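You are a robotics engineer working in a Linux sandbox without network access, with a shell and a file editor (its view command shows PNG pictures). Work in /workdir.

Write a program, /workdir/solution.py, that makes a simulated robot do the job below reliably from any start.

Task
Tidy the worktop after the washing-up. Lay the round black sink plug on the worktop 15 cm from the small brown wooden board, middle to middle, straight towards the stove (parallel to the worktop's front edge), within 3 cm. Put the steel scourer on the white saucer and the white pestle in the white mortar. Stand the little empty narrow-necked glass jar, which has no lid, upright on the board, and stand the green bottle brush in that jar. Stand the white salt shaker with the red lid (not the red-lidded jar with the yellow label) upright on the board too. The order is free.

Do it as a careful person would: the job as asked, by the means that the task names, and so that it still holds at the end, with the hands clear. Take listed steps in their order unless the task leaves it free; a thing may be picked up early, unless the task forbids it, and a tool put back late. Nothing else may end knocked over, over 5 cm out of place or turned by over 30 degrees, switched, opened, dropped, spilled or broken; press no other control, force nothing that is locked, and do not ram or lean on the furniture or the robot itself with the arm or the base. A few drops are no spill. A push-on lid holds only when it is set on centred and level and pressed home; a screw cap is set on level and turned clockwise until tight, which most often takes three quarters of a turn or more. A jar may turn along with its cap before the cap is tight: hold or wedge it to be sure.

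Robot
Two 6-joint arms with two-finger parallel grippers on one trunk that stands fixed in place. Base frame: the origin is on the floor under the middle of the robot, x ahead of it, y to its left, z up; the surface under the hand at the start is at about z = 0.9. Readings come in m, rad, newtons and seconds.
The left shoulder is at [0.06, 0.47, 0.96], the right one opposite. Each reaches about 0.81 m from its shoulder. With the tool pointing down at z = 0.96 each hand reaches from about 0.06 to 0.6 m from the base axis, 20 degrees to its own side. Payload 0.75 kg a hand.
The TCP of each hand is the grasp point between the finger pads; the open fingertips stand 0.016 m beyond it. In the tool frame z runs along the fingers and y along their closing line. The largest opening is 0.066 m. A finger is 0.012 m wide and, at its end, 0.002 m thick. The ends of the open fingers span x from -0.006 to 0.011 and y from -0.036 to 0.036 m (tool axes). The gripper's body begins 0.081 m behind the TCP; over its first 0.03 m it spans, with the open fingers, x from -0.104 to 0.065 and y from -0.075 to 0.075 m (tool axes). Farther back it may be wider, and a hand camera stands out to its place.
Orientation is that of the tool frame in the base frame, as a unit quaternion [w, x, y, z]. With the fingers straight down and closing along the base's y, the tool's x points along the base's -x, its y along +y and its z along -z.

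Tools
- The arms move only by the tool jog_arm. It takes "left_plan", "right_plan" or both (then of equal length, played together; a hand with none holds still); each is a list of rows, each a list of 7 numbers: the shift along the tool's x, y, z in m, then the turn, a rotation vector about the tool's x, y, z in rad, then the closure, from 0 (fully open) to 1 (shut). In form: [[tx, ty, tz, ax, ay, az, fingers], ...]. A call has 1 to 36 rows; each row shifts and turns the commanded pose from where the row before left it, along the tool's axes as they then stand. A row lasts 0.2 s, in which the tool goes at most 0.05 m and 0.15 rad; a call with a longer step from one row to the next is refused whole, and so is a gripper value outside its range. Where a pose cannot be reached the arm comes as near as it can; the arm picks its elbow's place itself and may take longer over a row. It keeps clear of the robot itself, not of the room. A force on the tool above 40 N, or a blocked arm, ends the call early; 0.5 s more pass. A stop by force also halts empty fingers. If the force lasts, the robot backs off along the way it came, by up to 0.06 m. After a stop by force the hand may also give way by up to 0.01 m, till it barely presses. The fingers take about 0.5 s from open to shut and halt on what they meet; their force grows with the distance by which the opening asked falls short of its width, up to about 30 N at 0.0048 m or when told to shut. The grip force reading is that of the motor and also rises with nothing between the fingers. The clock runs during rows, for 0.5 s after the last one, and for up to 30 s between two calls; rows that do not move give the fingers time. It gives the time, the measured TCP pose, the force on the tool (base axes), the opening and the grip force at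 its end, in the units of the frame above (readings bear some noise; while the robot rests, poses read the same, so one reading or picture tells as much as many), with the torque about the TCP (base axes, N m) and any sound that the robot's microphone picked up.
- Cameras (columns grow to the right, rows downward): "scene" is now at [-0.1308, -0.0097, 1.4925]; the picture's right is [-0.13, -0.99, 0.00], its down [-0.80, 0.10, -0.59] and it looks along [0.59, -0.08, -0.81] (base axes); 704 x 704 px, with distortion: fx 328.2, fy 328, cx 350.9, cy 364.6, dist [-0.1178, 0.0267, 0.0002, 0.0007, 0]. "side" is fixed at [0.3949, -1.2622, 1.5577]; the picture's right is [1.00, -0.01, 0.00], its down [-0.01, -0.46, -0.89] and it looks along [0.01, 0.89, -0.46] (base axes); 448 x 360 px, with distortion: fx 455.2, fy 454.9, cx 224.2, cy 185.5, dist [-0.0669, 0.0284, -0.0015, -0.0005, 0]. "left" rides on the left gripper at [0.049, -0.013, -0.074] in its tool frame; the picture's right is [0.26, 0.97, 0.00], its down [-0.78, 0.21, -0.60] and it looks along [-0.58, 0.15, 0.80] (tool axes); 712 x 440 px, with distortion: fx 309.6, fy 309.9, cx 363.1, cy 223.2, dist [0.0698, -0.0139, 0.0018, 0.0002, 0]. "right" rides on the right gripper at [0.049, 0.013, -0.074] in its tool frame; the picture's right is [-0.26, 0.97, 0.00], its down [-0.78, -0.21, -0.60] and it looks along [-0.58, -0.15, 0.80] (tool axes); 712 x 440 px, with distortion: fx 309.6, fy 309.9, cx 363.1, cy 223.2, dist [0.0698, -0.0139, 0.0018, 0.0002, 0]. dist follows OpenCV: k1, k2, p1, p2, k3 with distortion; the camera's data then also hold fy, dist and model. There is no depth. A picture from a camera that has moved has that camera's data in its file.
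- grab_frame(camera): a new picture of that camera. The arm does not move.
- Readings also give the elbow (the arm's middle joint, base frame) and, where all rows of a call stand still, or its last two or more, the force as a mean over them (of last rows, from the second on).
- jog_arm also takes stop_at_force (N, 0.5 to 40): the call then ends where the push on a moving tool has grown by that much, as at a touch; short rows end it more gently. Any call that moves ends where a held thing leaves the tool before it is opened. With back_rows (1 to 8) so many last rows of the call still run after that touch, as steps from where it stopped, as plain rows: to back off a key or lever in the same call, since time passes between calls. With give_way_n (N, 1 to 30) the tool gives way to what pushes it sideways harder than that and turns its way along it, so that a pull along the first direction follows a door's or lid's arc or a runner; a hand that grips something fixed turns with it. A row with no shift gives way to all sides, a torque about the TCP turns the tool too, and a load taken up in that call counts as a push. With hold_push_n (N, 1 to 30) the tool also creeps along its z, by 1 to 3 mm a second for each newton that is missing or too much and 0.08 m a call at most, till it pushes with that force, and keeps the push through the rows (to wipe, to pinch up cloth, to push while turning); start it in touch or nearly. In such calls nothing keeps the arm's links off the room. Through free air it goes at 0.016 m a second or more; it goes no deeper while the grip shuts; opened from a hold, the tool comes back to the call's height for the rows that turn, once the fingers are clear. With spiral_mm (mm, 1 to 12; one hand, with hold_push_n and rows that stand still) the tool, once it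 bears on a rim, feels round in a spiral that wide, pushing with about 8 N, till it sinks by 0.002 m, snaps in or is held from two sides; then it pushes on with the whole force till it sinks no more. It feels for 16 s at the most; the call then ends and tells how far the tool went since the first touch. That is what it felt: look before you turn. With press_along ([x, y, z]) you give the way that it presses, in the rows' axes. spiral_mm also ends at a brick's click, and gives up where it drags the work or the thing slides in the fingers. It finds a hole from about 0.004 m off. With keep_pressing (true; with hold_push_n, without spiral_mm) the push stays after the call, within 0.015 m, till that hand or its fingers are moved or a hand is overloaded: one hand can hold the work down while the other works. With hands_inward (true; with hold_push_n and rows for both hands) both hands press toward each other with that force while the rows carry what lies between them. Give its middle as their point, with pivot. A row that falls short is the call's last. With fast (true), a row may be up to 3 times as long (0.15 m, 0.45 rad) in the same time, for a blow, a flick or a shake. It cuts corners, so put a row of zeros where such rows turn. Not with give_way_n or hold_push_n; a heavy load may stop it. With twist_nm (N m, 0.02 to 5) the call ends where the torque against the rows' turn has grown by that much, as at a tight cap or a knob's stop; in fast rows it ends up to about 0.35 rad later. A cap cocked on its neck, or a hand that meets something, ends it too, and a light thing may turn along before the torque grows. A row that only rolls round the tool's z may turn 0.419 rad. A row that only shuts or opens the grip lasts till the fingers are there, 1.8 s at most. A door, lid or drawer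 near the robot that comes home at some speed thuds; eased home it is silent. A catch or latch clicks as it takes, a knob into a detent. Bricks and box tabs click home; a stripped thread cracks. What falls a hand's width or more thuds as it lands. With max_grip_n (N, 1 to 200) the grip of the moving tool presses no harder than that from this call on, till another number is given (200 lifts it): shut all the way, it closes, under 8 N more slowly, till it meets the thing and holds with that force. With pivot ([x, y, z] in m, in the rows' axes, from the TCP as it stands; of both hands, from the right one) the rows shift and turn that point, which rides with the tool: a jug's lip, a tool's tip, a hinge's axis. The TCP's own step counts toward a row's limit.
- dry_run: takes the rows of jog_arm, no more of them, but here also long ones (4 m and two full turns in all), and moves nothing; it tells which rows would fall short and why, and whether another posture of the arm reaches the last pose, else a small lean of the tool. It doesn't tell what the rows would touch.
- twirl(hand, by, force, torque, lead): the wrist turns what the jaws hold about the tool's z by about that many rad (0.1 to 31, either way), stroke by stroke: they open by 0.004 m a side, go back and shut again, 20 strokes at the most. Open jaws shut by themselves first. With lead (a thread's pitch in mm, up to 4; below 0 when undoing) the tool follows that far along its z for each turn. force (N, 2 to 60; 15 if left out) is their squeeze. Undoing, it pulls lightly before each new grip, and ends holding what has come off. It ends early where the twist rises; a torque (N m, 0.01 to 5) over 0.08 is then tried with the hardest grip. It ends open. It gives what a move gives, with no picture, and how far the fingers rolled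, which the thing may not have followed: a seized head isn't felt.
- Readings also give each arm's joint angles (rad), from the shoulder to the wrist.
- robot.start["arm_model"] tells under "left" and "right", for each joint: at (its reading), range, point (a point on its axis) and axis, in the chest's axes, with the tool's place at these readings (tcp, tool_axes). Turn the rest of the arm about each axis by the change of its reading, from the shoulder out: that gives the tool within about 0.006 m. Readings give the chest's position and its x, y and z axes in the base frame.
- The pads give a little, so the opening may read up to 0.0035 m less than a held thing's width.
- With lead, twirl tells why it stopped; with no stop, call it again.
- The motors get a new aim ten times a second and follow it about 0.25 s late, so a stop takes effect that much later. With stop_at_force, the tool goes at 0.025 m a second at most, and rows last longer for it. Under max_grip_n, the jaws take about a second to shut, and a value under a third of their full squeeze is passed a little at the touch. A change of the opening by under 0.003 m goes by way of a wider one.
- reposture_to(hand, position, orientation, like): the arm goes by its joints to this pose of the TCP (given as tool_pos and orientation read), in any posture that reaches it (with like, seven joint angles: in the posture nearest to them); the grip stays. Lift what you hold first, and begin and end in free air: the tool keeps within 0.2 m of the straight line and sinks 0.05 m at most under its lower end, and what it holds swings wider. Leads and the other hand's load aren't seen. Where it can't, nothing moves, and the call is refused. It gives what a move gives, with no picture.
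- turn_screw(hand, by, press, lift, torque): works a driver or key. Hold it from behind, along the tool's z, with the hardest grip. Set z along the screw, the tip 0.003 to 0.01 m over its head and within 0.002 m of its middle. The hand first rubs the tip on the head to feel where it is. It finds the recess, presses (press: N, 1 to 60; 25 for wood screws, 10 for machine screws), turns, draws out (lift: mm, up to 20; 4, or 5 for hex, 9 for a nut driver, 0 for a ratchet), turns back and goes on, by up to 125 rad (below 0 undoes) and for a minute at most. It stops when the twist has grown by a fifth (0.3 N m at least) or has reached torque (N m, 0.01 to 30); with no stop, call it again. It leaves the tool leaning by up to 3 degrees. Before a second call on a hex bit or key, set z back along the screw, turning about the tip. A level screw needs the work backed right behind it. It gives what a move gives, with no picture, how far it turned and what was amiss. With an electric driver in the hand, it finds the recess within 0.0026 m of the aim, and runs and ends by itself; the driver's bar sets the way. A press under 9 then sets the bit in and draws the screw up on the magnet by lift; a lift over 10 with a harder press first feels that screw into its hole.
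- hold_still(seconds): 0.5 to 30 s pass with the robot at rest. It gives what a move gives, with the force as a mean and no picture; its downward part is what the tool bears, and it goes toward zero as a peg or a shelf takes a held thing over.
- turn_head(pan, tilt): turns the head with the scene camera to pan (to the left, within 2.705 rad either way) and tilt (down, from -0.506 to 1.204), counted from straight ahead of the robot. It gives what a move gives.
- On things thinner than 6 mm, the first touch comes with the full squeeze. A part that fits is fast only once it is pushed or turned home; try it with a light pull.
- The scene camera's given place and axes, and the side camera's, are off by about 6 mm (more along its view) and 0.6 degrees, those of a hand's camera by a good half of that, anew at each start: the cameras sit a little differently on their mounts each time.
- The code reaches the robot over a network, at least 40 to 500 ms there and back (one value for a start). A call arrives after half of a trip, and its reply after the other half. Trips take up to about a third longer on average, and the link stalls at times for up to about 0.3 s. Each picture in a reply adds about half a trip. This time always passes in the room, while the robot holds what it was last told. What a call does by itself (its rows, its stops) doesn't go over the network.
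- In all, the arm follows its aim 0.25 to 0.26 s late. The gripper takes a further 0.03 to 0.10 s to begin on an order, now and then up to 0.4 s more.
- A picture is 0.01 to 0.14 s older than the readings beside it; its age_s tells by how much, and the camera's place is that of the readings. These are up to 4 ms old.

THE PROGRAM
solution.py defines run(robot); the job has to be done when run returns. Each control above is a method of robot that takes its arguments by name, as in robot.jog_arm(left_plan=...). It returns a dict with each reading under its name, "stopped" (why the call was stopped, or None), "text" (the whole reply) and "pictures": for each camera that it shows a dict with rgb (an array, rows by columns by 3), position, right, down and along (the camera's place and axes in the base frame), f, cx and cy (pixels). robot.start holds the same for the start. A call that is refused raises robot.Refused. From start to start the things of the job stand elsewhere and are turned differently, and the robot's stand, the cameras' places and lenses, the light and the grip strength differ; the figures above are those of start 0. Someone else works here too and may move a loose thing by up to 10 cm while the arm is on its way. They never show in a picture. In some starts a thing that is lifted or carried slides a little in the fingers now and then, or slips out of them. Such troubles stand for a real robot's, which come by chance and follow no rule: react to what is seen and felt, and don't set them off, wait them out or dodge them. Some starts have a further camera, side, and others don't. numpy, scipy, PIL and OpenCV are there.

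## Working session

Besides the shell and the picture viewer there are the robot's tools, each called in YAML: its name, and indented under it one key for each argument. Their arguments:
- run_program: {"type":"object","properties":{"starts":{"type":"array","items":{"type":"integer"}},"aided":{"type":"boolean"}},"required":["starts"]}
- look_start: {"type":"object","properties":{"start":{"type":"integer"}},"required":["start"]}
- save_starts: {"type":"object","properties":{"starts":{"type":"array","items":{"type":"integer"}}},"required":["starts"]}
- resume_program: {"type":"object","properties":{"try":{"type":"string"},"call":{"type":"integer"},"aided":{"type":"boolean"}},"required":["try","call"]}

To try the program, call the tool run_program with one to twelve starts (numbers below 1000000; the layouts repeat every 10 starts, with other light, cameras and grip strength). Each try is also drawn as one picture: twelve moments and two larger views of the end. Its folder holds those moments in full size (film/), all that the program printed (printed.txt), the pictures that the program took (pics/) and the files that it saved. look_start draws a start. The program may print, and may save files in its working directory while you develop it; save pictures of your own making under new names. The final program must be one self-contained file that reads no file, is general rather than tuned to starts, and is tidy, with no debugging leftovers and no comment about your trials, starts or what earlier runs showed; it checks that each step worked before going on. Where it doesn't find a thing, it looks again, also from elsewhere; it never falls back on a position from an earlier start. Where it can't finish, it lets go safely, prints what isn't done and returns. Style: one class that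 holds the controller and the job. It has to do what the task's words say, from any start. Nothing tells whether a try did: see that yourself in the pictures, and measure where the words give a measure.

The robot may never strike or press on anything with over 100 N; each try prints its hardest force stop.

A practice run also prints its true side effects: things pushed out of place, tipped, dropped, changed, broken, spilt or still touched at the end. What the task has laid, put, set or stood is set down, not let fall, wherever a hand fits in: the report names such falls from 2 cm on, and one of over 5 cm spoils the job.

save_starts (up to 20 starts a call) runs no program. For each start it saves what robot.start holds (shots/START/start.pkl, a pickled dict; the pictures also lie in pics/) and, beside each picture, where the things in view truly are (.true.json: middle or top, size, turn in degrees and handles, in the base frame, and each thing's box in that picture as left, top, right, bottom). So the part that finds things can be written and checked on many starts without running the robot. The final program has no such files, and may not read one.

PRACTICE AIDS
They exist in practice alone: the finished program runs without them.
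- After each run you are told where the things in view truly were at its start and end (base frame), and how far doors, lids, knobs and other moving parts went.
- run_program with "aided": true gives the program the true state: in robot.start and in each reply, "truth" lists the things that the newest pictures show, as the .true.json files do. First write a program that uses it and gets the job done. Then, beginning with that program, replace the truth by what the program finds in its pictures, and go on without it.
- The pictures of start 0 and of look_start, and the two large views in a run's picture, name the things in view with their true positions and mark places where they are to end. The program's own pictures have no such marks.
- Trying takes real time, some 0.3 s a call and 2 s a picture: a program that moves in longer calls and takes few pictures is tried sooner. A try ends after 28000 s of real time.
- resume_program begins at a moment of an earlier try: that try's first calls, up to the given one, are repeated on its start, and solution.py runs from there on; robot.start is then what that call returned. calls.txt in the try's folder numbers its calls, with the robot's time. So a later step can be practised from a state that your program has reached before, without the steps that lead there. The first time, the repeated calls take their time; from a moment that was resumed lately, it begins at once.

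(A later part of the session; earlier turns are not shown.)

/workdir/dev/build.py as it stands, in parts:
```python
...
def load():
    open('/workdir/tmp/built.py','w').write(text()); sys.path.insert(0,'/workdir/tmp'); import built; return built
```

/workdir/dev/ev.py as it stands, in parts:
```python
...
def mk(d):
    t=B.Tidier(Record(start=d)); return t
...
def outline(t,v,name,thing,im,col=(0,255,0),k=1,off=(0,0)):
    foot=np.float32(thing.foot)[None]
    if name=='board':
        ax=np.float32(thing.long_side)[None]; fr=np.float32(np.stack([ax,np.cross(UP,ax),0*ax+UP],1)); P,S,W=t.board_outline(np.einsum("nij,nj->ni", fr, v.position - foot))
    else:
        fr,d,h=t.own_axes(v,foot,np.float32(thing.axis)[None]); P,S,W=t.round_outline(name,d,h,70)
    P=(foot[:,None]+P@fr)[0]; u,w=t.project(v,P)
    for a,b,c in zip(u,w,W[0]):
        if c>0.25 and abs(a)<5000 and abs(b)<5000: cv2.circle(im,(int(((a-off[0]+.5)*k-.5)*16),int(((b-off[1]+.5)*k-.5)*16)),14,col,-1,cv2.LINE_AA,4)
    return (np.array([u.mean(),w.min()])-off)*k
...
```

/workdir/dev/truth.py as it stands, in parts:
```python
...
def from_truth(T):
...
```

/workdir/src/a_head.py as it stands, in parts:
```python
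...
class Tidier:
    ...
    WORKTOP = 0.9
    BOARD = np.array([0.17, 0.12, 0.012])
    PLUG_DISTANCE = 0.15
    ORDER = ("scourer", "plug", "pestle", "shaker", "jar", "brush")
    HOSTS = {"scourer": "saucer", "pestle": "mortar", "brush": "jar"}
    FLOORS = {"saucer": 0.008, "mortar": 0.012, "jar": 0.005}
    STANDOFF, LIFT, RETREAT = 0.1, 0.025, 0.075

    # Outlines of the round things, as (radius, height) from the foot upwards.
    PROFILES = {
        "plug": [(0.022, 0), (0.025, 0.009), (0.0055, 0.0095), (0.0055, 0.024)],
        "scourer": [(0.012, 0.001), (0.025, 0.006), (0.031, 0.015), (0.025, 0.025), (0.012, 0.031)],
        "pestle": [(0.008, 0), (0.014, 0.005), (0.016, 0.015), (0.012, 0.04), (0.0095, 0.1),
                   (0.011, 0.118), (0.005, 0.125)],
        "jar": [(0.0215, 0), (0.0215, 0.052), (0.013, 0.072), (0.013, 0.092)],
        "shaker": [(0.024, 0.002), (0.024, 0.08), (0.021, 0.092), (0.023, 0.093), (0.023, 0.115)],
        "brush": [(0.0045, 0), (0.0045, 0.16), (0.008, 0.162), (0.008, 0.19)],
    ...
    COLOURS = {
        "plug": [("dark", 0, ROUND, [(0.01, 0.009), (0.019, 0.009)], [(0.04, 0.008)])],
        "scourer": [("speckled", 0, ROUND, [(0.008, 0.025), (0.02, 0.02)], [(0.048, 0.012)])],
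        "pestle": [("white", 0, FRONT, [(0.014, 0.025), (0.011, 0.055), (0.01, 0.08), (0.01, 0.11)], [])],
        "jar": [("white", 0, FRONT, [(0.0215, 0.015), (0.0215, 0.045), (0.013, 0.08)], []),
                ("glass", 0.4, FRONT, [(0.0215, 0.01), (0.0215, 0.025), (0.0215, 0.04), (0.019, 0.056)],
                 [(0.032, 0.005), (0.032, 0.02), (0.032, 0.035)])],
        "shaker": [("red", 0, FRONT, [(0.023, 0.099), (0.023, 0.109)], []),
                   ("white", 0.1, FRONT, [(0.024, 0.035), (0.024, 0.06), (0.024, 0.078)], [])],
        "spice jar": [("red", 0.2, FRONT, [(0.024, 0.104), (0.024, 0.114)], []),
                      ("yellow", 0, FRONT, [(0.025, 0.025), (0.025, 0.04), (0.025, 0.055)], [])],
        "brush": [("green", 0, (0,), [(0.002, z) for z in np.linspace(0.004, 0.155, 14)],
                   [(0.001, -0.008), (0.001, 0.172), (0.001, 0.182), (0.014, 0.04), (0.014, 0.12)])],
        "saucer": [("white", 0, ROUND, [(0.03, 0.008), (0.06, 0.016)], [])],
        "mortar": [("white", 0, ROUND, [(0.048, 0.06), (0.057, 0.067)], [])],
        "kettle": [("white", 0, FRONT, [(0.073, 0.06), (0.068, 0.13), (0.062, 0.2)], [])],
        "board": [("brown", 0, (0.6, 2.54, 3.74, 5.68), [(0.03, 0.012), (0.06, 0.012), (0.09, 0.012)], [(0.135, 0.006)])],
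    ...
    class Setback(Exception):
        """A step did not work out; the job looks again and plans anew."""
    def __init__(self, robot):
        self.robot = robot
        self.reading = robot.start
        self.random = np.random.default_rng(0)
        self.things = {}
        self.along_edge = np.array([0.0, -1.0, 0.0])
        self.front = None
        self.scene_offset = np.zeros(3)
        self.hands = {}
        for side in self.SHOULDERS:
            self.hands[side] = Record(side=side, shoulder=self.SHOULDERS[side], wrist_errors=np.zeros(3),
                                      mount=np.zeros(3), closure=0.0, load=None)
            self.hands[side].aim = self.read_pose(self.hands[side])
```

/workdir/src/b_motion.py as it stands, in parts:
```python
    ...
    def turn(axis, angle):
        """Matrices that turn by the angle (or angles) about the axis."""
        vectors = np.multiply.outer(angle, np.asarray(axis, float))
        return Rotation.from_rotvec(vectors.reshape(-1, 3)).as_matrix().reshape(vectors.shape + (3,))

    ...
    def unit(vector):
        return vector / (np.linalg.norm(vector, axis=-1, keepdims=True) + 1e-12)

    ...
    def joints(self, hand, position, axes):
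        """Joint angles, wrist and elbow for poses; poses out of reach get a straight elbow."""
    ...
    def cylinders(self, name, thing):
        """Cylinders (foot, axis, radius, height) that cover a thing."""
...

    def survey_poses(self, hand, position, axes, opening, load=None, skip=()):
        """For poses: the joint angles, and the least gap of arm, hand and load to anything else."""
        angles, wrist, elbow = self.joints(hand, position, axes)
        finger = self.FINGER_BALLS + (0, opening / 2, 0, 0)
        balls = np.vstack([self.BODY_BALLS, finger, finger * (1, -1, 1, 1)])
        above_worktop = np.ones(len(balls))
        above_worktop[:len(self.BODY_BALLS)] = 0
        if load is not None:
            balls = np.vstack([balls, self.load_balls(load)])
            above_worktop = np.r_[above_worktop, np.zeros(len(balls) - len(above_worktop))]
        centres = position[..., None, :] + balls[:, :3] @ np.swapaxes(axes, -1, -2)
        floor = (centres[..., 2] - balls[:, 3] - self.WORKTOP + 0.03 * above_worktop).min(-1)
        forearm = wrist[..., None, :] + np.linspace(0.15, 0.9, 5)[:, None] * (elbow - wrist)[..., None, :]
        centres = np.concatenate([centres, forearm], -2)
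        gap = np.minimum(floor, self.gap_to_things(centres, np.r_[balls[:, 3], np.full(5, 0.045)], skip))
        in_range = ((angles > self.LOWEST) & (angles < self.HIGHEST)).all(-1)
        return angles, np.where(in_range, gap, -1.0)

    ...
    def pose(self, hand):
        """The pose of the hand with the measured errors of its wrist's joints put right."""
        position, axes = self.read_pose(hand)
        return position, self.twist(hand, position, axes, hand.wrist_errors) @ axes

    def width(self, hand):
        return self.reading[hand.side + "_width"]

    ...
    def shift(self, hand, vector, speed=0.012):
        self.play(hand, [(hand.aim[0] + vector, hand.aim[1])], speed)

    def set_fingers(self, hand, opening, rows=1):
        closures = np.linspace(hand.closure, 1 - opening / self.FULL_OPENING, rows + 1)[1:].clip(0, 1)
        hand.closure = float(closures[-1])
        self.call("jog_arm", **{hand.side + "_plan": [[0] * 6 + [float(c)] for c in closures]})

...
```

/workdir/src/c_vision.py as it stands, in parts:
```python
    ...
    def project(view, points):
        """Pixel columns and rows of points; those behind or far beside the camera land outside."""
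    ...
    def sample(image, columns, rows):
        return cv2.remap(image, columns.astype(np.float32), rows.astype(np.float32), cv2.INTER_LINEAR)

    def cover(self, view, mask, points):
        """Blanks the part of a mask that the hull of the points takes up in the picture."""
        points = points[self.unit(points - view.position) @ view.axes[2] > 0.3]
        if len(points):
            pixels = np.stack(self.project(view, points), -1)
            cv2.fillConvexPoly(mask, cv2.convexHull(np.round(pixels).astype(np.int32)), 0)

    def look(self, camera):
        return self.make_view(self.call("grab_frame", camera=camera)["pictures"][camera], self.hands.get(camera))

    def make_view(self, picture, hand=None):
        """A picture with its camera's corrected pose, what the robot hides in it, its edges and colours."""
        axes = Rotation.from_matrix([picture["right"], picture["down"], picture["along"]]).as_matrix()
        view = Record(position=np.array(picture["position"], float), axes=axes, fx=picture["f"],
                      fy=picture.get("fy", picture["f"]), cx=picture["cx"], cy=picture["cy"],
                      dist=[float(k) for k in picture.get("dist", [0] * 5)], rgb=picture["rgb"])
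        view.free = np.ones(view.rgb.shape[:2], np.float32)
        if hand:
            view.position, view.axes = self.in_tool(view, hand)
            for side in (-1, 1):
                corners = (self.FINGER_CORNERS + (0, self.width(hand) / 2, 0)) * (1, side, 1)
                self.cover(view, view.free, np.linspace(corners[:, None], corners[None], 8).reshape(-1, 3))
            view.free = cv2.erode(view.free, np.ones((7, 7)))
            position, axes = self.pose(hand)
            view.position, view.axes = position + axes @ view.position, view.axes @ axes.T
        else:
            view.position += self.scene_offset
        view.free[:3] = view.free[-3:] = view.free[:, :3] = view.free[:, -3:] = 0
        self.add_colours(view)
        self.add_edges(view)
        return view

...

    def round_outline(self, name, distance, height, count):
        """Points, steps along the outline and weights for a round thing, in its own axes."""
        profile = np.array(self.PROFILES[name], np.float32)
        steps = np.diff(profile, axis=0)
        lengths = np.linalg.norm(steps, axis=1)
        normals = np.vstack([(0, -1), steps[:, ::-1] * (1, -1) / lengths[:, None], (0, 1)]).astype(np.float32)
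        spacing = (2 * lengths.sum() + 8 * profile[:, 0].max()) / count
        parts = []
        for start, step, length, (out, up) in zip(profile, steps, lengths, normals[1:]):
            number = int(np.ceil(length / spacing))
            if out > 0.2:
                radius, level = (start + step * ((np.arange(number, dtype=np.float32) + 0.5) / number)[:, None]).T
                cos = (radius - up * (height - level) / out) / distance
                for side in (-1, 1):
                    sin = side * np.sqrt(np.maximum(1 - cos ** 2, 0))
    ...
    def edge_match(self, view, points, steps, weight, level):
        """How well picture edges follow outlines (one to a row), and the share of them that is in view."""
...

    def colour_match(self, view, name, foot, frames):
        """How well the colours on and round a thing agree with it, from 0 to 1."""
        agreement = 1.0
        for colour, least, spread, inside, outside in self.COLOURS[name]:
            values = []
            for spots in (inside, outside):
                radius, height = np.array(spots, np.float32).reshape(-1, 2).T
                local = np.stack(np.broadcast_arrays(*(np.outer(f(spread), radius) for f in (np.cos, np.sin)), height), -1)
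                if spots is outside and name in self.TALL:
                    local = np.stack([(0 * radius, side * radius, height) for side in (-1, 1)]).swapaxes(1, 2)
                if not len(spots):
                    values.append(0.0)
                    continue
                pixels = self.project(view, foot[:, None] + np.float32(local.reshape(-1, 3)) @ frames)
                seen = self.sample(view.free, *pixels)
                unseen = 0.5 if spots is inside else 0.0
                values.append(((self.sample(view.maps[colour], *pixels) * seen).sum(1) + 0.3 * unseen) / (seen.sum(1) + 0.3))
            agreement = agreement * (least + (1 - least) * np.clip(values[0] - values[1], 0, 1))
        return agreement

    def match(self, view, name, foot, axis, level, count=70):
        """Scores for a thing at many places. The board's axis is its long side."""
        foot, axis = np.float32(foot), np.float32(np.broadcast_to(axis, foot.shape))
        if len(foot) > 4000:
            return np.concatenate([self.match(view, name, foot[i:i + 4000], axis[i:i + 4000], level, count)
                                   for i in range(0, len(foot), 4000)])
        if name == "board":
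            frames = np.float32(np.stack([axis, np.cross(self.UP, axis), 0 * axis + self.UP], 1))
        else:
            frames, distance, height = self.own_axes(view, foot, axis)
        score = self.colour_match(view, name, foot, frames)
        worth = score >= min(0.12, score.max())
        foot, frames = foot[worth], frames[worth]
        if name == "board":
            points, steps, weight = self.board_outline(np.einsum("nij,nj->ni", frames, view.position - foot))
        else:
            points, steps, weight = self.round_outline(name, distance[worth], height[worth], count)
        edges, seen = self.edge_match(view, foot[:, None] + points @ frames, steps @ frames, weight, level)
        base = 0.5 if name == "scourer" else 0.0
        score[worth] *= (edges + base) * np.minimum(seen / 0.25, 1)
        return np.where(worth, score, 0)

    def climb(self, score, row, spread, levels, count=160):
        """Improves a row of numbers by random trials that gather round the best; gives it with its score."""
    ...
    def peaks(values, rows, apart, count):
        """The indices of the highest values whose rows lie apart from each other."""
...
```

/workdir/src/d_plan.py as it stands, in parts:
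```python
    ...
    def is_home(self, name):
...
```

View /workdir/tmp/s.png

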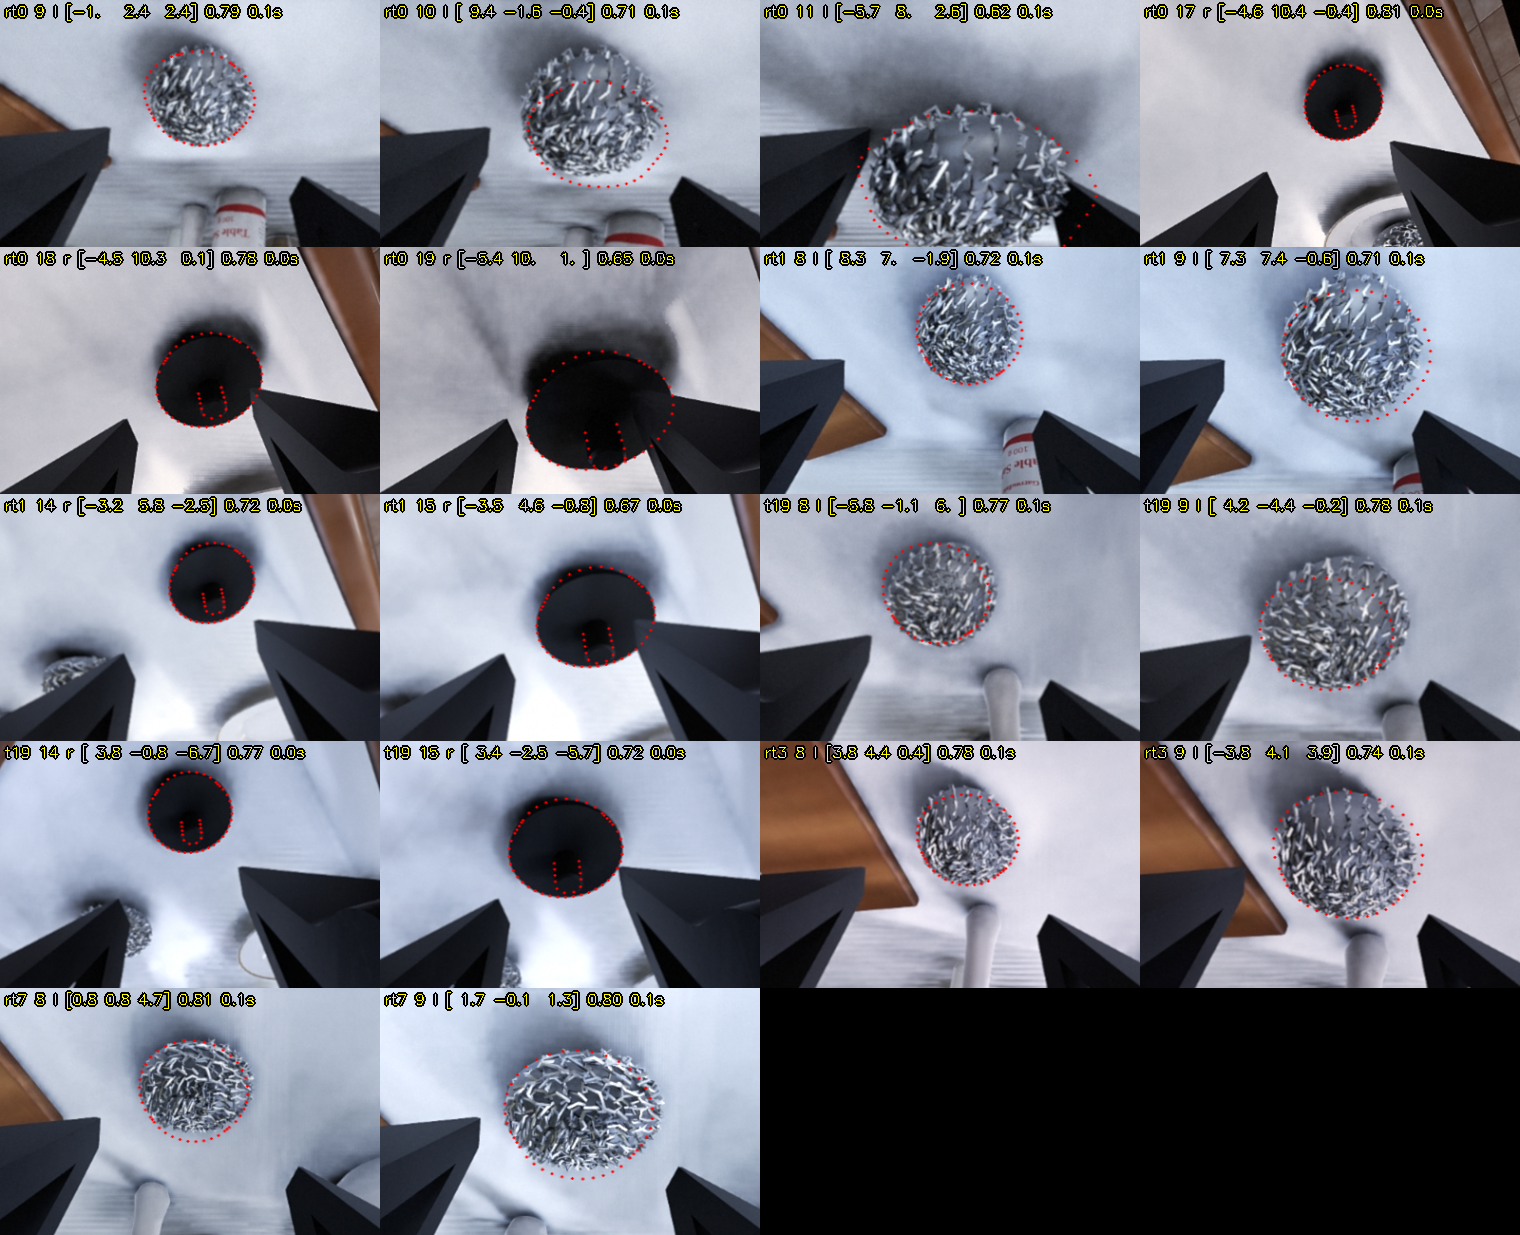

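```bash
cd /workdir && python3 - <<'E'
p='src/c_vision.py'; s=open(p).read()
# blob score for the scourer
s=s.replace('''        edges, seen = self.edge_match(view, foot[:, None] + points @ frames, steps @ frames, weight, level)
        base = 0.5 if name == "scourer" else 0.0
        score[worth] *= (edges + base) * np.minimum(seen / 0.25, 1)
''','''        points = foot[:, None] + points @ frames
        fit, seen = self.edge_match(view, points, steps @ frames, weight, level)
        if name == "scourer":
            fit = self.blob_match(view, points, weight)
        score[worth] *= fit * np.minimum(seen / 0.25, 1)
''')
s=s.replace('''    def colour_match(''','''    def blob_match(self, view, points, weight):
        """How well outlines (one to a row) enclose a speckled patch."""
        middle = points.mean(1, keepdims=True)
        total = 0.0
        for scale, share in ((0.5, 1), (0.75, 1), (0.95, 1), (1.15, -1), (1.35, -1), (1.6, -1)):
            pixels = self.project(view, middle + scale * (points - middle))
            seen = weight * self.sample(view.free, *pixels)
            total += share * (self.sample(view.maps["speckled"], *pixels) * seen).sum(1) / (3 * seen.sum(1) + 1)
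        return total

    def colour_match(''')
s=s.replace('''        view.free[:3] = view.free[-3:]''','''        for other in self.hands.values():
            if other is not hand:
                self.cover_arm(view, other)
        view.free[:3] = view.free[-3:]''')
s=s.replace('''    def look(self, camera):''','''    def cover_arm(self, view, hand):
        """Blanks what an arm hides in the picture."""
        position, axes = self.pose(hand)
        _, wrist, elbow = self.joints(hand, position, axes)
        balls = self.hand_balls(self.width(hand))
        centres = np.vstack([position + balls[:, :3] @ axes.T, np.linspace(wrist, elbow, 12),
                             np.linspace(elbow, hand.shoulder, 12)])
        radii = np.r_[balls[:, 3] + 0.008, np.full(24, 0.04)]
        depths = (centres - view.position) @ view.axes[2]
        ahead = depths > 0.5 * np.linalg.norm(centres - view.position, axis=1)
        for column, row, radius in zip(*self.project(view, centres[ahead]), view.fx * radii[ahead] / depths[ahead]):
            cv2.circle(view.free, (int(column), int(row)), int(radius + 1), 0, -1)

    def look(self, camera):''')
s=s.replace('''    def cover(self, view, mask, points):
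        """Blanks the part of a mask that the hull of the points takes up in the picture."""''','''    def cover(self, view, points):
        """Blanks the part of the picture that the hull of the points takes up."""''').replace("cv2.fillConvexPoly(mask,","cv2.fillConvexPoly(view.free,").replace("self.cover(view, view.free,","self.cover(view,")
open(p,'w').write(s)

p='src/b_motion.py'; s=open(p).read()
s=s.replace('''    def survey_poses(self''','''    def hand_balls(self, opening):
        finger = self.FINGER_BALLS + (0, opening / 2, 0, 0)
        return np.vstack([self.BODY_BALLS, finger, finger * (1, -1, 1, 1)])

    def survey_poses(self''')
s=s.replace('''        finger = self.FINGER_BALLS + (0, opening / 2, 0, 0)
        balls = np.vstack([self.BODY_BALLS, finger, finger * (1, -1, 1, 1)])
        above''','''        balls = self.hand_balls(opening)
        above''')
s=s.replace("- self.WORKTOP + 0.03 * above_worktop).min(-1)","- self.WORKTOP + 0.03 * above_worktop).min(-1) - self.headroom")
s=s.replace("survey_poses","assess")
s=s.replace('''    def set_fingers(''','''    def touch_down(self, hand, direction, most):
        """Advances in small steps until the tool no longer follows, then eases the push."""
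        step, places = 0.003, [self.pose(hand)[0] @ direction]
        for _ in range(int(most / step)):
            self.shift(hand, step * direction)
            places.append(self.pose(hand)[0] @ direction)
            if len(places) > 3 and places[-1] - places[-3] < 0.8 * step:
                self.shift(hand, -step * direction)
                return

    def set_fingers(''')
open(p,'w').write(s)
p='src/d_plan.py'; s=open(p).read(); s=s.replace("survey_poses","assess"); open(p,'w').write(s)

p='src/a_head.py'; s=open(p).read()
s=s.replace("[(0.024, 0.035), (0.024, 0.06), (0.024, 0.078)]","[(0.024, 0.028), (0.024, 0.042), (0.024, 0.056)]")
s=s.replace('''        self.scene_offset = np.zeros(3)
''','''        self.scene_offset = np.zeros(3)
        self.headroom = 0.0
        self.doubts = []
''').replace("closure=0.0, load=None)","closure=0.0, load=None, close_in=False)")
s=s.replace('''    # Outlines of the round''','''    # The things in the order of searching: the least score of a true match, and the step of the search.
    SOUGHT = {"board": (0.45, 0.014), "kettle": (0.33, 0.012), "plug": (0.4, 0.006), "shaker": (0.25, 0.006),
              "spice jar": (0.3, 0.006), "saucer": (0.35, 0.008), "mortar": (0.3, 0.008), "brush": (0.3, 0.012),
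              "scourer": (0.3, 0.006), "jar": (0.22, 0.005), "pestle": (0.33, 0.005)}

    # Outlines of the round''')
open(p,'w').write(s)
E
cat > src/c_wfind.py <<'E'
    # ------------------------------------------------------------------ finding things

    def height_of(self, name):
        return 0.0 if name == "board" else self.PROFILES[name][-1][1]

    def as_row(self, name, thing):
        """A thing as six numbers: its middle and its axis (the board's long side)."""
        axis = thing.long_side if name == "board" else thing.axis
        return np.r_[thing.foot + axis * self.height_of(name) / 2, axis]

    def as_thing(self, name, row):
        axis = self.unit(row[3:])
        if name == "board":
            return Record(foot=row[:3], axis=self.UP, long_side=axis * (1 if axis[0] > 0 else -1))
        return Record(foot=row[:3] - axis * self.height_of(name) / 2, axis=axis)

    def visible(self, view, name, rows):
        """The share of the thing that the view would show, for each row."""
        radius = 0.05 if name == "board" else 0.7 * np.max(self.PROFILES[name], axis=0)[0]
        along = np.linspace(-0.45, 0.45, 6)[:, None] * self.height_of(name) * self.unit(rows[:, None, 3:])
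        around = self.turn(self.UP, 2.1 * np.arange(6) + np.arange(6) // 3)[..., 0] * radius
        return self.sample(view.free, *self.project(view, rows[:, None, :3] + along + around)).mean(1)

    def rate(self, views, name, rows, blur, count=70):
        """Scores for rows, as a mean over the views that show them; edges may be off by about blur m."""
        axis = self.unit(rows[:, 3:])
        foot = rows[:, :3] - axis * self.height_of(name) / 2
        total, weight = 0.0, 0.0
        for view in views:
            pixels = blur * view.fx / np.linalg.norm(rows[:, :3].mean(0) - view.position)
            share = np.clip(2 * self.visible(view, name, rows), 0.05, 1) if len(views) > 1 else 1.0
            total += share * self.match(view, name, foot, axis, int(pixels > 0.9) + int(pixels > 2.8), count)
            weight += share
        return total / weight

    def hide(self, view, name, thing, margin=0.002):
        """Leaves the part of the picture that a thing takes up out of later matches."""
        for foot, axis, radius, height in self.cylinders(name, thing):
            ring = self.turn(axis, np.arange(16) * np.pi / 8) @ self.unit(np.cross(axis, (0.3, 1, 0.1)))
            points = foot + (radius + margin) * ring + np.linspace(0, height, 6)[:, None, None] * axis
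            self.cover(view, points.reshape(-1, 3))

    def best_of(self, views, name, rows, spread, count=4):
        """Polishes the most promising rows; gives the best as a thing with its score."""
        doubted = np.array([place for which, place in self.doubts if which == name]).reshape(-1, 3)
        level = rows[:, 2].mean()

        def rating(trials, blur):
            doubts = (np.linalg.norm(trials[:, None, :2] - doubted[:, :2], axis=-1) < 0.02).sum(1)
            off_level = ((trials[:, 2] - level) / spread[2]) ** 2 if spread[2] else 0.0
            return self.rate(views, name, trials, blur) * (1 - 0.02 * off_level) * 0.8 ** doubts

        values = rating(rows, 0.004)
        fits = [self.climb(rating, rows[i], spread, (0.004, 0.002, 0.002, 0.001, 0.001, 0.0007, 0.0007), 90)
                for i in self.peaks(values, rows * (1, 1, 1, 0.03, 0.03, 0.03), 0.012, count)]
        row, score = max(fits, key=lambda fit: fit[1])
        thing = self.as_thing(name, row)
        thing.score = score
        return thing

    def refit(self, views, name, thing, reach, depth=0.0, turning=0.0):
        """The best match of a thing within reach of its place; its height and axis may be in doubt, too."""
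        spread = np.array([reach, reach, depth, turning, turning, 0])
        draws = self.random.uniform(-1, 1, (int(300 + 6e5 * reach ** 2 + 3000 * turning), 6))
        rows = self.as_row(name, thing) + np.vstack([0 * draws[:1], draws, -draws]) * spread
        return self.best_of(views, name, rows, np.minimum(spread, (0.003, 0.003, 1, 0.04, 0.04, 0)), 3)

    def ground(self, spots):
        """The spots put down on the worktop, or on the board where it lies."""
        board, spots = self.things.get("board"), spots * (1, 1, 0) + self.WORKTOP * self.UP
        if board:
            local = (spots - board.foot) @ np.array([board.long_side, np.cross(self.UP, board.long_side)]).T
            spots[..., 2] += self.BOARD[2] * (np.abs(local) < self.BOARD[:2] / 2).all(-1)
        return spots

    def search(self, views, name, lying=False):
        """The best match of a thing anywhere on the worktop."""
        step = 0.012 if lying else self.SOUGHT[name][1]
        x, y = np.meshgrid(np.arange(0.015, 0.49, step) + self.front, np.arange(-0.62, 0.55, step))
        spots = np.c_[x.ravel(), y.ravel(), np.full(x.size, self.WORKTOP)]
        angles = np.arange(0, np.pi * (1 + lying), 0.13)
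        axes = np.c_[np.cos(angles), np.sin(angles), 0 * angles] if lying or name == "board" else self.UP[None]
        if name != "board":
            spots = self.ground(spots) + (self.GRIPS[name].width if lying else self.height_of(name)) / 2 * self.UP
        rows = np.c_[np.repeat(spots, len(axes), axis=0), np.tile(axes, (len(spots), 1))]
        turning = 0.04 * (len(axes) > 1)
        return self.best_of(views, name, rows, np.array([0.5 * step, 0.5 * step, 0, turning, turning, 0]), 6)

    def find_front_edge(self, view):
        """Measures where the white worktop meets its wooden front."""
        x, y = np.meshgrid(np.arange(0.14, 0.42, 0.001), np.arange(-0.6, 0.31, 0.015))
        pixels = self.project(view, np.stack([x, y, 0 * x + self.WORKTOP], -1))
        white = self.sample(view.maps["white"] - view.maps["brown"], *pixels)
        rise = cv2.filter2D(white, -1, np.repeat([[-0.125, 0.125]], 8, axis=1))
        edge, y = x[0, rise.argmax(1)][rise.max(1) > 0.8], y[rise.max(1) > 0.8, 0]
        if len(y) < 15:
            raise self.Setback("the worktop's front edge is not in view")
        pairs = self.random.integers(len(y), size=(200, 2))
        slopes = np.diff(edge[pairs])[:, 0] / (np.diff(y[pairs])[:, 0] + 1e-9)
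        misses = np.abs(edge - edge[pairs[:, :1]] - slopes[:, None] * (y - y[pairs[:, :1]]))
        close = misses[np.minimum(misses, 0.004).sum(1).argmin()] < 0.004
        slope, self.front = np.polyfit(y[close], edge[close], 1)
        self.along_edge = -self.unit(np.array([slope, 1.0, 0.0]))

    def recheck(self, views, name):
        """The match of a thing at its known place; what stands in a vessel may lean any way."""
        thing = self.things[name]
        if name in ("pestle", "brush") and self.is_home(name):
            return self.refit(views, name, Record(foot=thing.foot, axis=self.UP), 0.03, 0.004, 0.45)
        return self.refit(views, name, thing, 0.015, turning=0.03 * (name == "board" or thing.axis[2] < 0.7))

    def locate(self, views, name):
        """Confirms a thing at its known place, or else finds it anew or forgets it."""
        least, known = self.SOUGHT[name][0], self.things.get(name)
        found = self.search(views, name, lying=name == "brush")
        if known:
            there = self.recheck(views, name)
            shown = max(self.visible(view, name, self.as_row(name, known)[None])[0] for view in views)
            if shown < 0.4 or there.score > max(least, 0.7 * found.score):
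                if shown > 0.4 and name not in self.TALL:
                    self.things[name] = there
                return
        if name in self.disturbed and name in self.TALL and name != "brush":
            lying = self.search(views, name, lying=True)
            found = lying if 0.85 * lying.score > found.score else found
        self.things.pop(name, None)
        if found.score > least:
            self.things[name] = found

    def take_stock(self, views):
        """Locates all things that no hand holds; the first view is the scene camera's."""
        held = [hand.load.name for hand in self.hands.values() if hand.load]
        masks = [view.free.copy() for view in views]
        for name in self.SOUGHT:
            if name in held:
                continue
            self.locate(views if name in self.TALL or name not in self.things else views[:1], name)
            guest = next((guest for guest, host in self.HOSTS.items() if host == name), None)
            if name in self.things and name != "board" and not (guest and self.is_home(guest)):
                for view in views:
                    self.hide(view, name, self.things[name], 0.002 if view is views[0] else 0.006)
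        for view, mask in zip(views, masks):
            view.free = mask

E
python3 - <<'E'
p='/workdir/src/a_head.py'; s=open(p).read()
s=s.replace("        self.doubts = []\n","        self.doubts = []\n        self.disturbed = set()\n"); open(p,'w').write(s)
E
cat > dev/t13.py <<'E'
from ev import *
CAL=pickle.load(open('tmp/cal.pkl','rb'))
for f in sorted(glob.glob('/workdir/runs/00[56]*/log.pkl')):
    L=pickle.load(open(f,'rb')); th,fr=from_truth(L[1][3])
    for idx in ([],[4],[4,7]):
        t=mk(L[0][1]); t.reading=L[1][2]; t0=time.time(); V=[t.make_view(L[1][1])]; t.find_front_edge(V[0]); t.take_stock(V)
        if idx:
            for n in('pestle','jar'): t.things.pop(n,None)
            for i in idx:
                t.reading=L[i][2]; c=L[i][1]; h=t.hands[c['camera']]; h.mount,h.wrist_errors,_=CAL[f,h.side]; V.append(t.make_view(c,h))
            t.take_stock(V)
        s=f[-11:-8]+' %d'%len(V)
        for n in(t.SOUGHT if not idx else('shaker','jar','pestle')):
            a=t.things.get(n); s+=' |%s '%n[:3]+('---' if not a else '%.2f %.0f %.0f'%(a.score,*((a.foot-th[n].foot)[:2]*1000)))
        print(s,'%.1fs'%(time.time()-t0))
E
python3 dev/t13.py
```

```text
rt0 1 |boa 1.01 6 5 |ket 0.58 5 18 |plu 0.89 3 2 |sha 0.56 5 4 |spi 0.33 33 3 |sau 0.59 1 2 |mor 0.67 2 3 |bru 0.87 6 5 |sco 0.60 4 -2 |jar 0.62 5 5 |pes 0.73 3 6 2.3sTraceback (most recent call last):
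  File "/workdir/dev/t13.py", line 11, in <module>
    t.take_stock(V)
    ~~~~~~~~~~~~^^^
  File "/workdir/tmp/built.py", line 807, in take_stock
    self.locate(views if name in self.TALL or name not in self.things else views[:1], name)
    ~~~~~~~~~~~^^^^^^^^^^^^^^^^^^^^^^^^^^^^^^^^^^^^^^^^^^^^^^^^^^^^^^^^^^^^^^^^^^^^^^^^^^^^
  File "/workdir/tmp/built.py", line 785, in locate
    found = self.search(views, name, lying=name == "brush")
  File "/workdir/tmp/built.py", line 757, in search
    return self.best_of(views, name, rows, np.array([0.5 * step, 0.5 * step, 0, turning, turning, 0]), 6)
           ~~~~~~~~~~~~^^^^^^^^^^^^^^^^^^^^^^^^^^^^^^^^^^^^^^^^^^^^^^^^^^^^^^^^^^^^^^^^^^^^^^^^^^^^^^^^^^
  File "/workdir/tmp/built.py", line 723, in best_of
    values = rating(rows, 0.004)
  File "/workdir/tmp/built.py", line 721, in rating
    return self.rate(views, name, trials, blur) * (1 - 0.02 * off_level) * 0.8 ** doubts
           ~~~~~~~~~^^^^^^^^^^^^^^^^^^^^^^^^^^^
  File "/workdir/tmp/built.py", line 701, in rate
    share = np.clip(2 * self.visible(view, name, rows), 0.05, 1) if len(views) > 1 else 1.0
                        ~~~~~~~~~~~~^^^^^^^^^^^^^^^^^^
  File "/workdir/tmp/built.py", line 692, in visible
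    return self.sample(view.free, *self.project(view, rows[:, None, :3] + along + around)).mean(1)
           ~~~~~~~~~~~^^^^^^^^^^^^^^^^^^^^^^^^^^^^^^^^^^^^^^^^^^^^^^^^^^^^^^^^^^^^^^^^^^^^
  File "/workdir/tmp/built.py", line 422, in sample
    return cv2.remap(image, columns.astype(np.float32), rows.astype(np.float32), cv2.INTER_LINEAR)
           ~~~~~~~~~^^^^^^^^^^^^^^^^^^^^^^^^^^^^^^^^^^^^^^^^^^^^^^^^^^^^^^^^^^^^^^^^^^^^^^^^^^^^^^
cv2.error: OpenCV(4.12.0) /io/opencv/modules/imgproc/src/imgwarp.cpp:1713: error: (-215:Assertion failed) dst.cols < SHRT_MAX && dst.rows < SHRT_MAX && src.cols < SHRT_MAX && src.rows < SHRT_MAX in function 'remap'
```

```bash
cd /workdir && python3 - <<'E'
p='src/c_vision.py'; s=open(p).read()
a=s.index('        if len(foot) > 4000:'); b=s.index('        if name == "board":\n            frames')
s=s[:a]+s[b:]
s=s.replace("np.float32(np.broadcast_to(axis, foot.shape))","np.float32(axis)").replace("def match(self, view, name, foot, axis, level, count=70):","def match(self, view, name, foot, axis, level):").replace("height[worth], count)","height[worth])")
s=s.replace("def round_outline(self, name, distance, height, count):","def round_outline(self, name, distance, height):").replace(".max()) / count",".max()) / 70")
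open(p,'w').write(s)
p='src/c_wfind.py'; s=open(p).read()
s=s.replace('''    def rate(self, views, name, rows, blur, count=70):
        """Scores for rows, as a mean over the views that show them; edges may be off by about blur m."""
''','''    def rate(self, views, name, rows, blur):
        """Scores for rows, as a mean over the views that show them; edges may be off by about blur m."""
        if len(rows) > 4000:
            parts = np.array_split(rows, len(rows) // 3000 + 1)
            return np.concatenate([self.rate(views, name, part, blur) for part in parts])
''').replace("int(pixels > 2.8), count)","int(pixels > 2.8))").replace("        total, weight = 0.0, 0.0\n","        total, weight = (0.08, 0.4) if len(views) > 1 else (0.0, 0.0)\n")
open(p,'w').write(s)
E
sed -i 's/t.round_outline(name,d,h,70)/t.round_outline(name,d,h)/' dev/ev.py; python3 dev/t13.py
```

```text
rt0 1 |boa 1.01 6 5 |ket 0.58 5 18 |plu 0.89 3 2 |sha 0.56 5 4 |spi 0.33 33 3 |sau 0.59 1 2 |mor 0.67 2 3 |bru 0.87 6 5 |sco 0.60 4 -2 |jar 0.62 5 5 |pes 0.73 3 6 2.3s
rt0 2 |sha 0.56 5 4 |jar 0.32 4 6 |pes 0.47 8 5 6.9s
rt0 3 |sha 0.56 5 4 |jar 0.35 1 9 |pes 0.50 -3 7 8.9s
rt1 1 |boa 1.07 -0 2 |ket 0.54 -5 15 |plu 0.96 -1 0 |sha 0.36 -1 2 |spi 0.69 27 -0 |sau 0.73 -2 -1 |mor 0.71 -1 -0 |bru 0.99 -0 3 |sco 0.66 -0 2 |jar 0.41 -2 2 |pes 0.56 0 1 2.4s
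rt1 2 |sha 0.36 -1 2 |jar 0.34 6 5 |pes 0.37 5 3 7.0s
rt1 3 |sha 0.36 -1 2 |jar 0.37 3 7 |pes 0.36 -0 1 9.2s
t19 1 |boa 0.97 1 -1 |ket 0.50 3 7 |plu 0.92 -1 1 |sha 0.55 7 4 |spi 0.60 37 1 |sau 0.78 -7 2 |mor 0.63 -1 6 |bru 0.95 2 -7 |sco 0.59 4 6 |jar 0.52 8 -1 |pes 0.53 5 5 2.5s
t19 2 |sha 0.55 7 4 |jar 0.30 5 -1 |pes 0.49 -6 1 7.6s
t19 3 |sha 0.55 7 4 |jar 0.32 5 -0 |pes 0.37 2 -2 9.9s
rt3 1 |boa 0.98 -5 0 |ket 0.45 -7 15 |plu 0.96 -5 -0 |sha 0.66 -9 1 |spi 0.53 24 -1 |sau 0.50 -9 -2 |mor 0.42 -4 -1 |bru 0.92 -3 2 |sco 0.57 -2 2 |jar 0.36 -6 2 |pes 0.62 -6 1 2.8s
rt3 2 |sha 0.66 -9 1 |jar --- |pes 0.39 4 7 8.6s
rt3 3 |sha 0.66 -9 1 |jar 0.24 -3 12 |pes 0.40 -4 12 10.9s
rt7 1 |boa 0.94 -5 3 |ket 0.44 -12 15 |plu 0.98 -6 2 |sha 0.55 -8 2 |spi 0.59 20 -0 |sau 0.67 -7 -1 |mor 0.53 -8 1 |bru 0.98 -6 5 |sco 0.73 -6 2 |jar 0.50 -6 4 |pes 0.51 183 -459 2.7s
rt7 2 |sha 0.55 -8 2 |jar 0.30 5 4 |pes 0.54 3 4 8.4s
rt7 3 |sha 0.55 -8 2 |jar 0.26 5 4 |pes 0.45 4 3 11.1s
```

```bash
cd /workdir && python3 - <<'E'
p='src/c_wfind.py'; s=open(p).read()
a=s.index('    def rate('); b=s.index('    def hide(')
s=s[:a]+'''    def pool(self, views, name, rows, scores):
        """The mean of scores over the views that show the rows; what few views show counts less."""
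        if len(views) == 1:
            return scores[0]
        shares = np.clip([2 * self.visible(view, name, rows) for view in views], 0.05, 1)
        return (0.08 + (shares * scores).sum(0)) / (0.4 + shares.sum(0))

    def rate(self, views, name, rows, blur):
        """Scores for rows, where the edges may be off by about blur m."""
        if len(rows) > 4000:
            parts = np.array_split(rows, len(rows) // 3000 + 1)
            return np.concatenate([self.rate(views, name, part, blur) for part in parts])
        axis = self.unit(rows[:, 3:])
        foot = rows[:, :3] - axis * self.height_of(name) / 2
        levels = [np.digitize(blur * view.fx / np.linalg.norm(foot.mean(0) - view.position), (0.9, 2.8))
                  for view in views]
        return self.pool(views, name, rows, [self.match(view, name, foot, axis, level)
                                             for view, level in zip(views, levels)])

'''+s[b:]
a=s.index('    def best_of('); b=s.index('    def ground(')
s=s[:a]+'''    def polish(self, views, name, rows, spread, count):
        """Improves the most promising rows; gives them as things with their scores, the best first."""
        level = rows[:, 2].mean()

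        def rating(trials, blur):
            off_level = ((trials[:, 2] - level) / spread[2]) ** 2 if spread[2] else 0.0
            return self.rate(views, name, trials, blur) * (1 - 0.02 * off_level)

        things = []
        for i in self.peaks(rating(rows, 0.004), rows * (1, 1, 1, 0.03, 0.03, 0.03), 0.012, count):
            row, score = self.climb(rating, rows[i], spread, (0.004, 0.002, 0.002, 0.001, 0.001, 0.0007, 0.0007), 90)
            things.append(self.as_thing(name, row))
            things[-1].score = score
        return sorted(things, key=lambda thing: -thing.score)

    def refit(self, views, name, thing, reach, depth=0.0, turning=0.0):
        """The best match of a thing within reach of its place; its height and axis may be in doubt, too."""
        spread = np.array([reach, reach, depth, turning, turning, 0])
        draws = self.random.uniform(-1, 1, (int(100 + 6e5 * reach ** 2 + 3000 * turning), 6))
        rows = self.as_row(name, thing) + np.vstack([0 * draws[:1], draws, -draws]) * spread
        spread = np.minimum(spread, (0.003, 0.003, 1, 0.04, 0.04, 0))
        return self.polish(views, name, rows, spread, 1 + 2 * (reach > 0.012))[0]

    def support(self, views, name, thing):
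        """How well the views bear a match out, when each may be off by a little."""
        scores = [[self.refit([view], name, thing, 0.008).score] for view in views]
        doubts = sum(which == name and np.linalg.norm(place - thing.foot) < 0.025 for which, place in self.doubts)
        return self.pool(views, name, self.as_row(name, thing)[None], scores)[0] * 0.8 ** doubts

'''+s[b:]
s=s.replace('''        return self.best_of(views, name, rows, np.array([0.5 * step, 0.5 * step, 0, turning, turning, 0]), 6)
''','''        things = self.polish(views, name, rows, np.array([0.5 * step, 0.5 * step, 0, turning, turning, 0]), 6)
        for thing in things:
            thing.score = self.support(views, name, thing)
        return max(things, key=lambda thing: thing.score)
''')
a=s.index('    def recheck('); b=s.index('    def take_stock(')
s=s[:a]+'''    def recheck(self, views, name):
        """The match of a thing at its known place; what stands in a vessel may lean any way."""
        thing = self.things[name]
        if name in ("pestle", "brush") and self.is_home(name):
            thing = self.refit(views, name, Record(foot=thing.foot, axis=self.UP), 0.03, 0.004, 0.45)
        else:
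            thing = self.refit(views, name, thing, 0.015, turning=0.03 * (name == "board" or thing.axis[2] < 0.7))
        thing.score = self.support(views, name, thing)
        return thing

    def locate(self, views, name):
        """Confirms a thing at its known place, or else finds it anew or forgets it."""
        least, known = self.SOUGHT[name][0], self.things.get(name)
        if known and max(self.visible(view, name, self.as_row(name, known)[None])[0] for view in views) < 0.4:
            return
        there = self.recheck(views, name) if known else Record(score=0.0)
        found = there
        if there.score < max(least, 0.85 * getattr(known, "score", 1.0)):
            found = self.search(views, name, lying=name == "brush")
            if name in self.disturbed and name in self.TALL and name != "brush":
                lying = self.search(views, name, lying=True)
                found = lying if 0.85 * lying.score > found.score else found
        if there.score > max(least, 0.75 * found.score):
            known.score = there.score
            if np.linalg.norm(there.foot - known.foot) > 0.015 or name not in self.TALL:
                self.things[name] = there
        elif found.score > least:
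            self.things[name] = found
        else:
            self.things.pop(name, None)

'''+s[b:]
s=s.replace("self.locate(views if name in self.TALL or name not in self.things else views[:1], name)","self.locate(views if name in (\"pestle\", \"jar\") or name not in self.things else views[:1], name)")
open(p,'w').write(s)
E
python3 dev/t13.py
```

```text
rt0 1 |boa 1.01 6 5 |ket 0.58 5 18 |plu 0.89 3 2 |sha 0.56 5 4 |spi 0.33 33 3 |sau 0.59 1 2 |mor 0.67 2 3 |bru 0.87 6 5 |sco 0.60 4 -2 |jar 0.62 5 5 |pes 0.73 3 6 3.9s
rt0 2 |sha 0.56 5 4 |jar 0.36 4 6 |pes 0.57 20 3 6.2s
rt0 3 |sha 0.56 5 4 |jar 0.43 1 9 |pes 0.60 -5 7 7.0s
rt1 1 |boa 1.07 -0 2 |ket 0.54 -5 15 |plu 0.96 -1 0 |sha 0.36 -1 2 |spi 0.69 27 -0 |sau 0.73 -2 -1 |mor 0.71 -1 -0 |bru 0.99 -0 3 |sco 0.66 -0 2 |jar 0.41 -1 2 |pes 0.56 0 1 3.9s
rt1 2 |sha 0.36 -1 2 |jar 0.39 6 5 |pes 0.45 5 3 5.9s
rt1 3 |sha 0.36 -1 2 |jar 0.43 3 7 |pes 0.41 1 2 6.7s
t19 1 |boa 0.96 1 -1 |ket 0.50 3 7 |plu 0.92 -1 1 |sha 0.55 7 4 |spi 0.60 37 1 |sau 0.78 -7 2 |mor 0.63 -1 6 |bru 0.95 2 -7 |sco 0.59 4 7 |jar 0.52 8 -1 |pes 0.53 5 5 3.6s
t19 2 |sha 0.55 7 4 |jar 0.44 6 -1 |pes 0.62 -6 1 5.9s
t19 3 |sha 0.55 7 4 |jar 0.42 5 -0 |pes 0.58 1 -1 6.8s
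rt3 1 |boa 0.98 -4 0 |ket 0.45 -7 15 |plu 0.96 -5 -0 |sha 0.66 -9 1 |spi 0.53 24 -1 |sau 0.50 -9 -2 |mor 0.42 -4 -1 |bru 0.92 -3 2 |sco 0.57 -2 2 |jar 0.36 -6 1 |pes 0.62 -7 0 3.7s
rt3 2 |sha 0.66 -9 1 |jar --- |pes 0.53 3 7 6.0s
rt3 3 |sha 0.66 -9 1 |jar 0.41 -3 12 |pes 0.54 -10 1 6.9s
rt7 1 |boa 0.94 -5 2 |ket 0.44 -12 15 |plu 0.98 -6 2 |sha 0.55 -8 2 |spi 0.59 20 -0 |sau 0.67 -7 -1 |mor 0.53 -8 1 |bru 0.98 -6 5 |sco 0.73 -6 2 |jar 0.50 -6 4 |pes 0.51 178 -458 3.6s
rt7 2 |sha 0.55 -8 2 |jar 0.41 5 4 |pes 0.56 3 4 6.0s
rt7 3 |sha 0.55 -8 2 |jar 0.41 -5 4 |pes 0.56 3 3 6.9s
```

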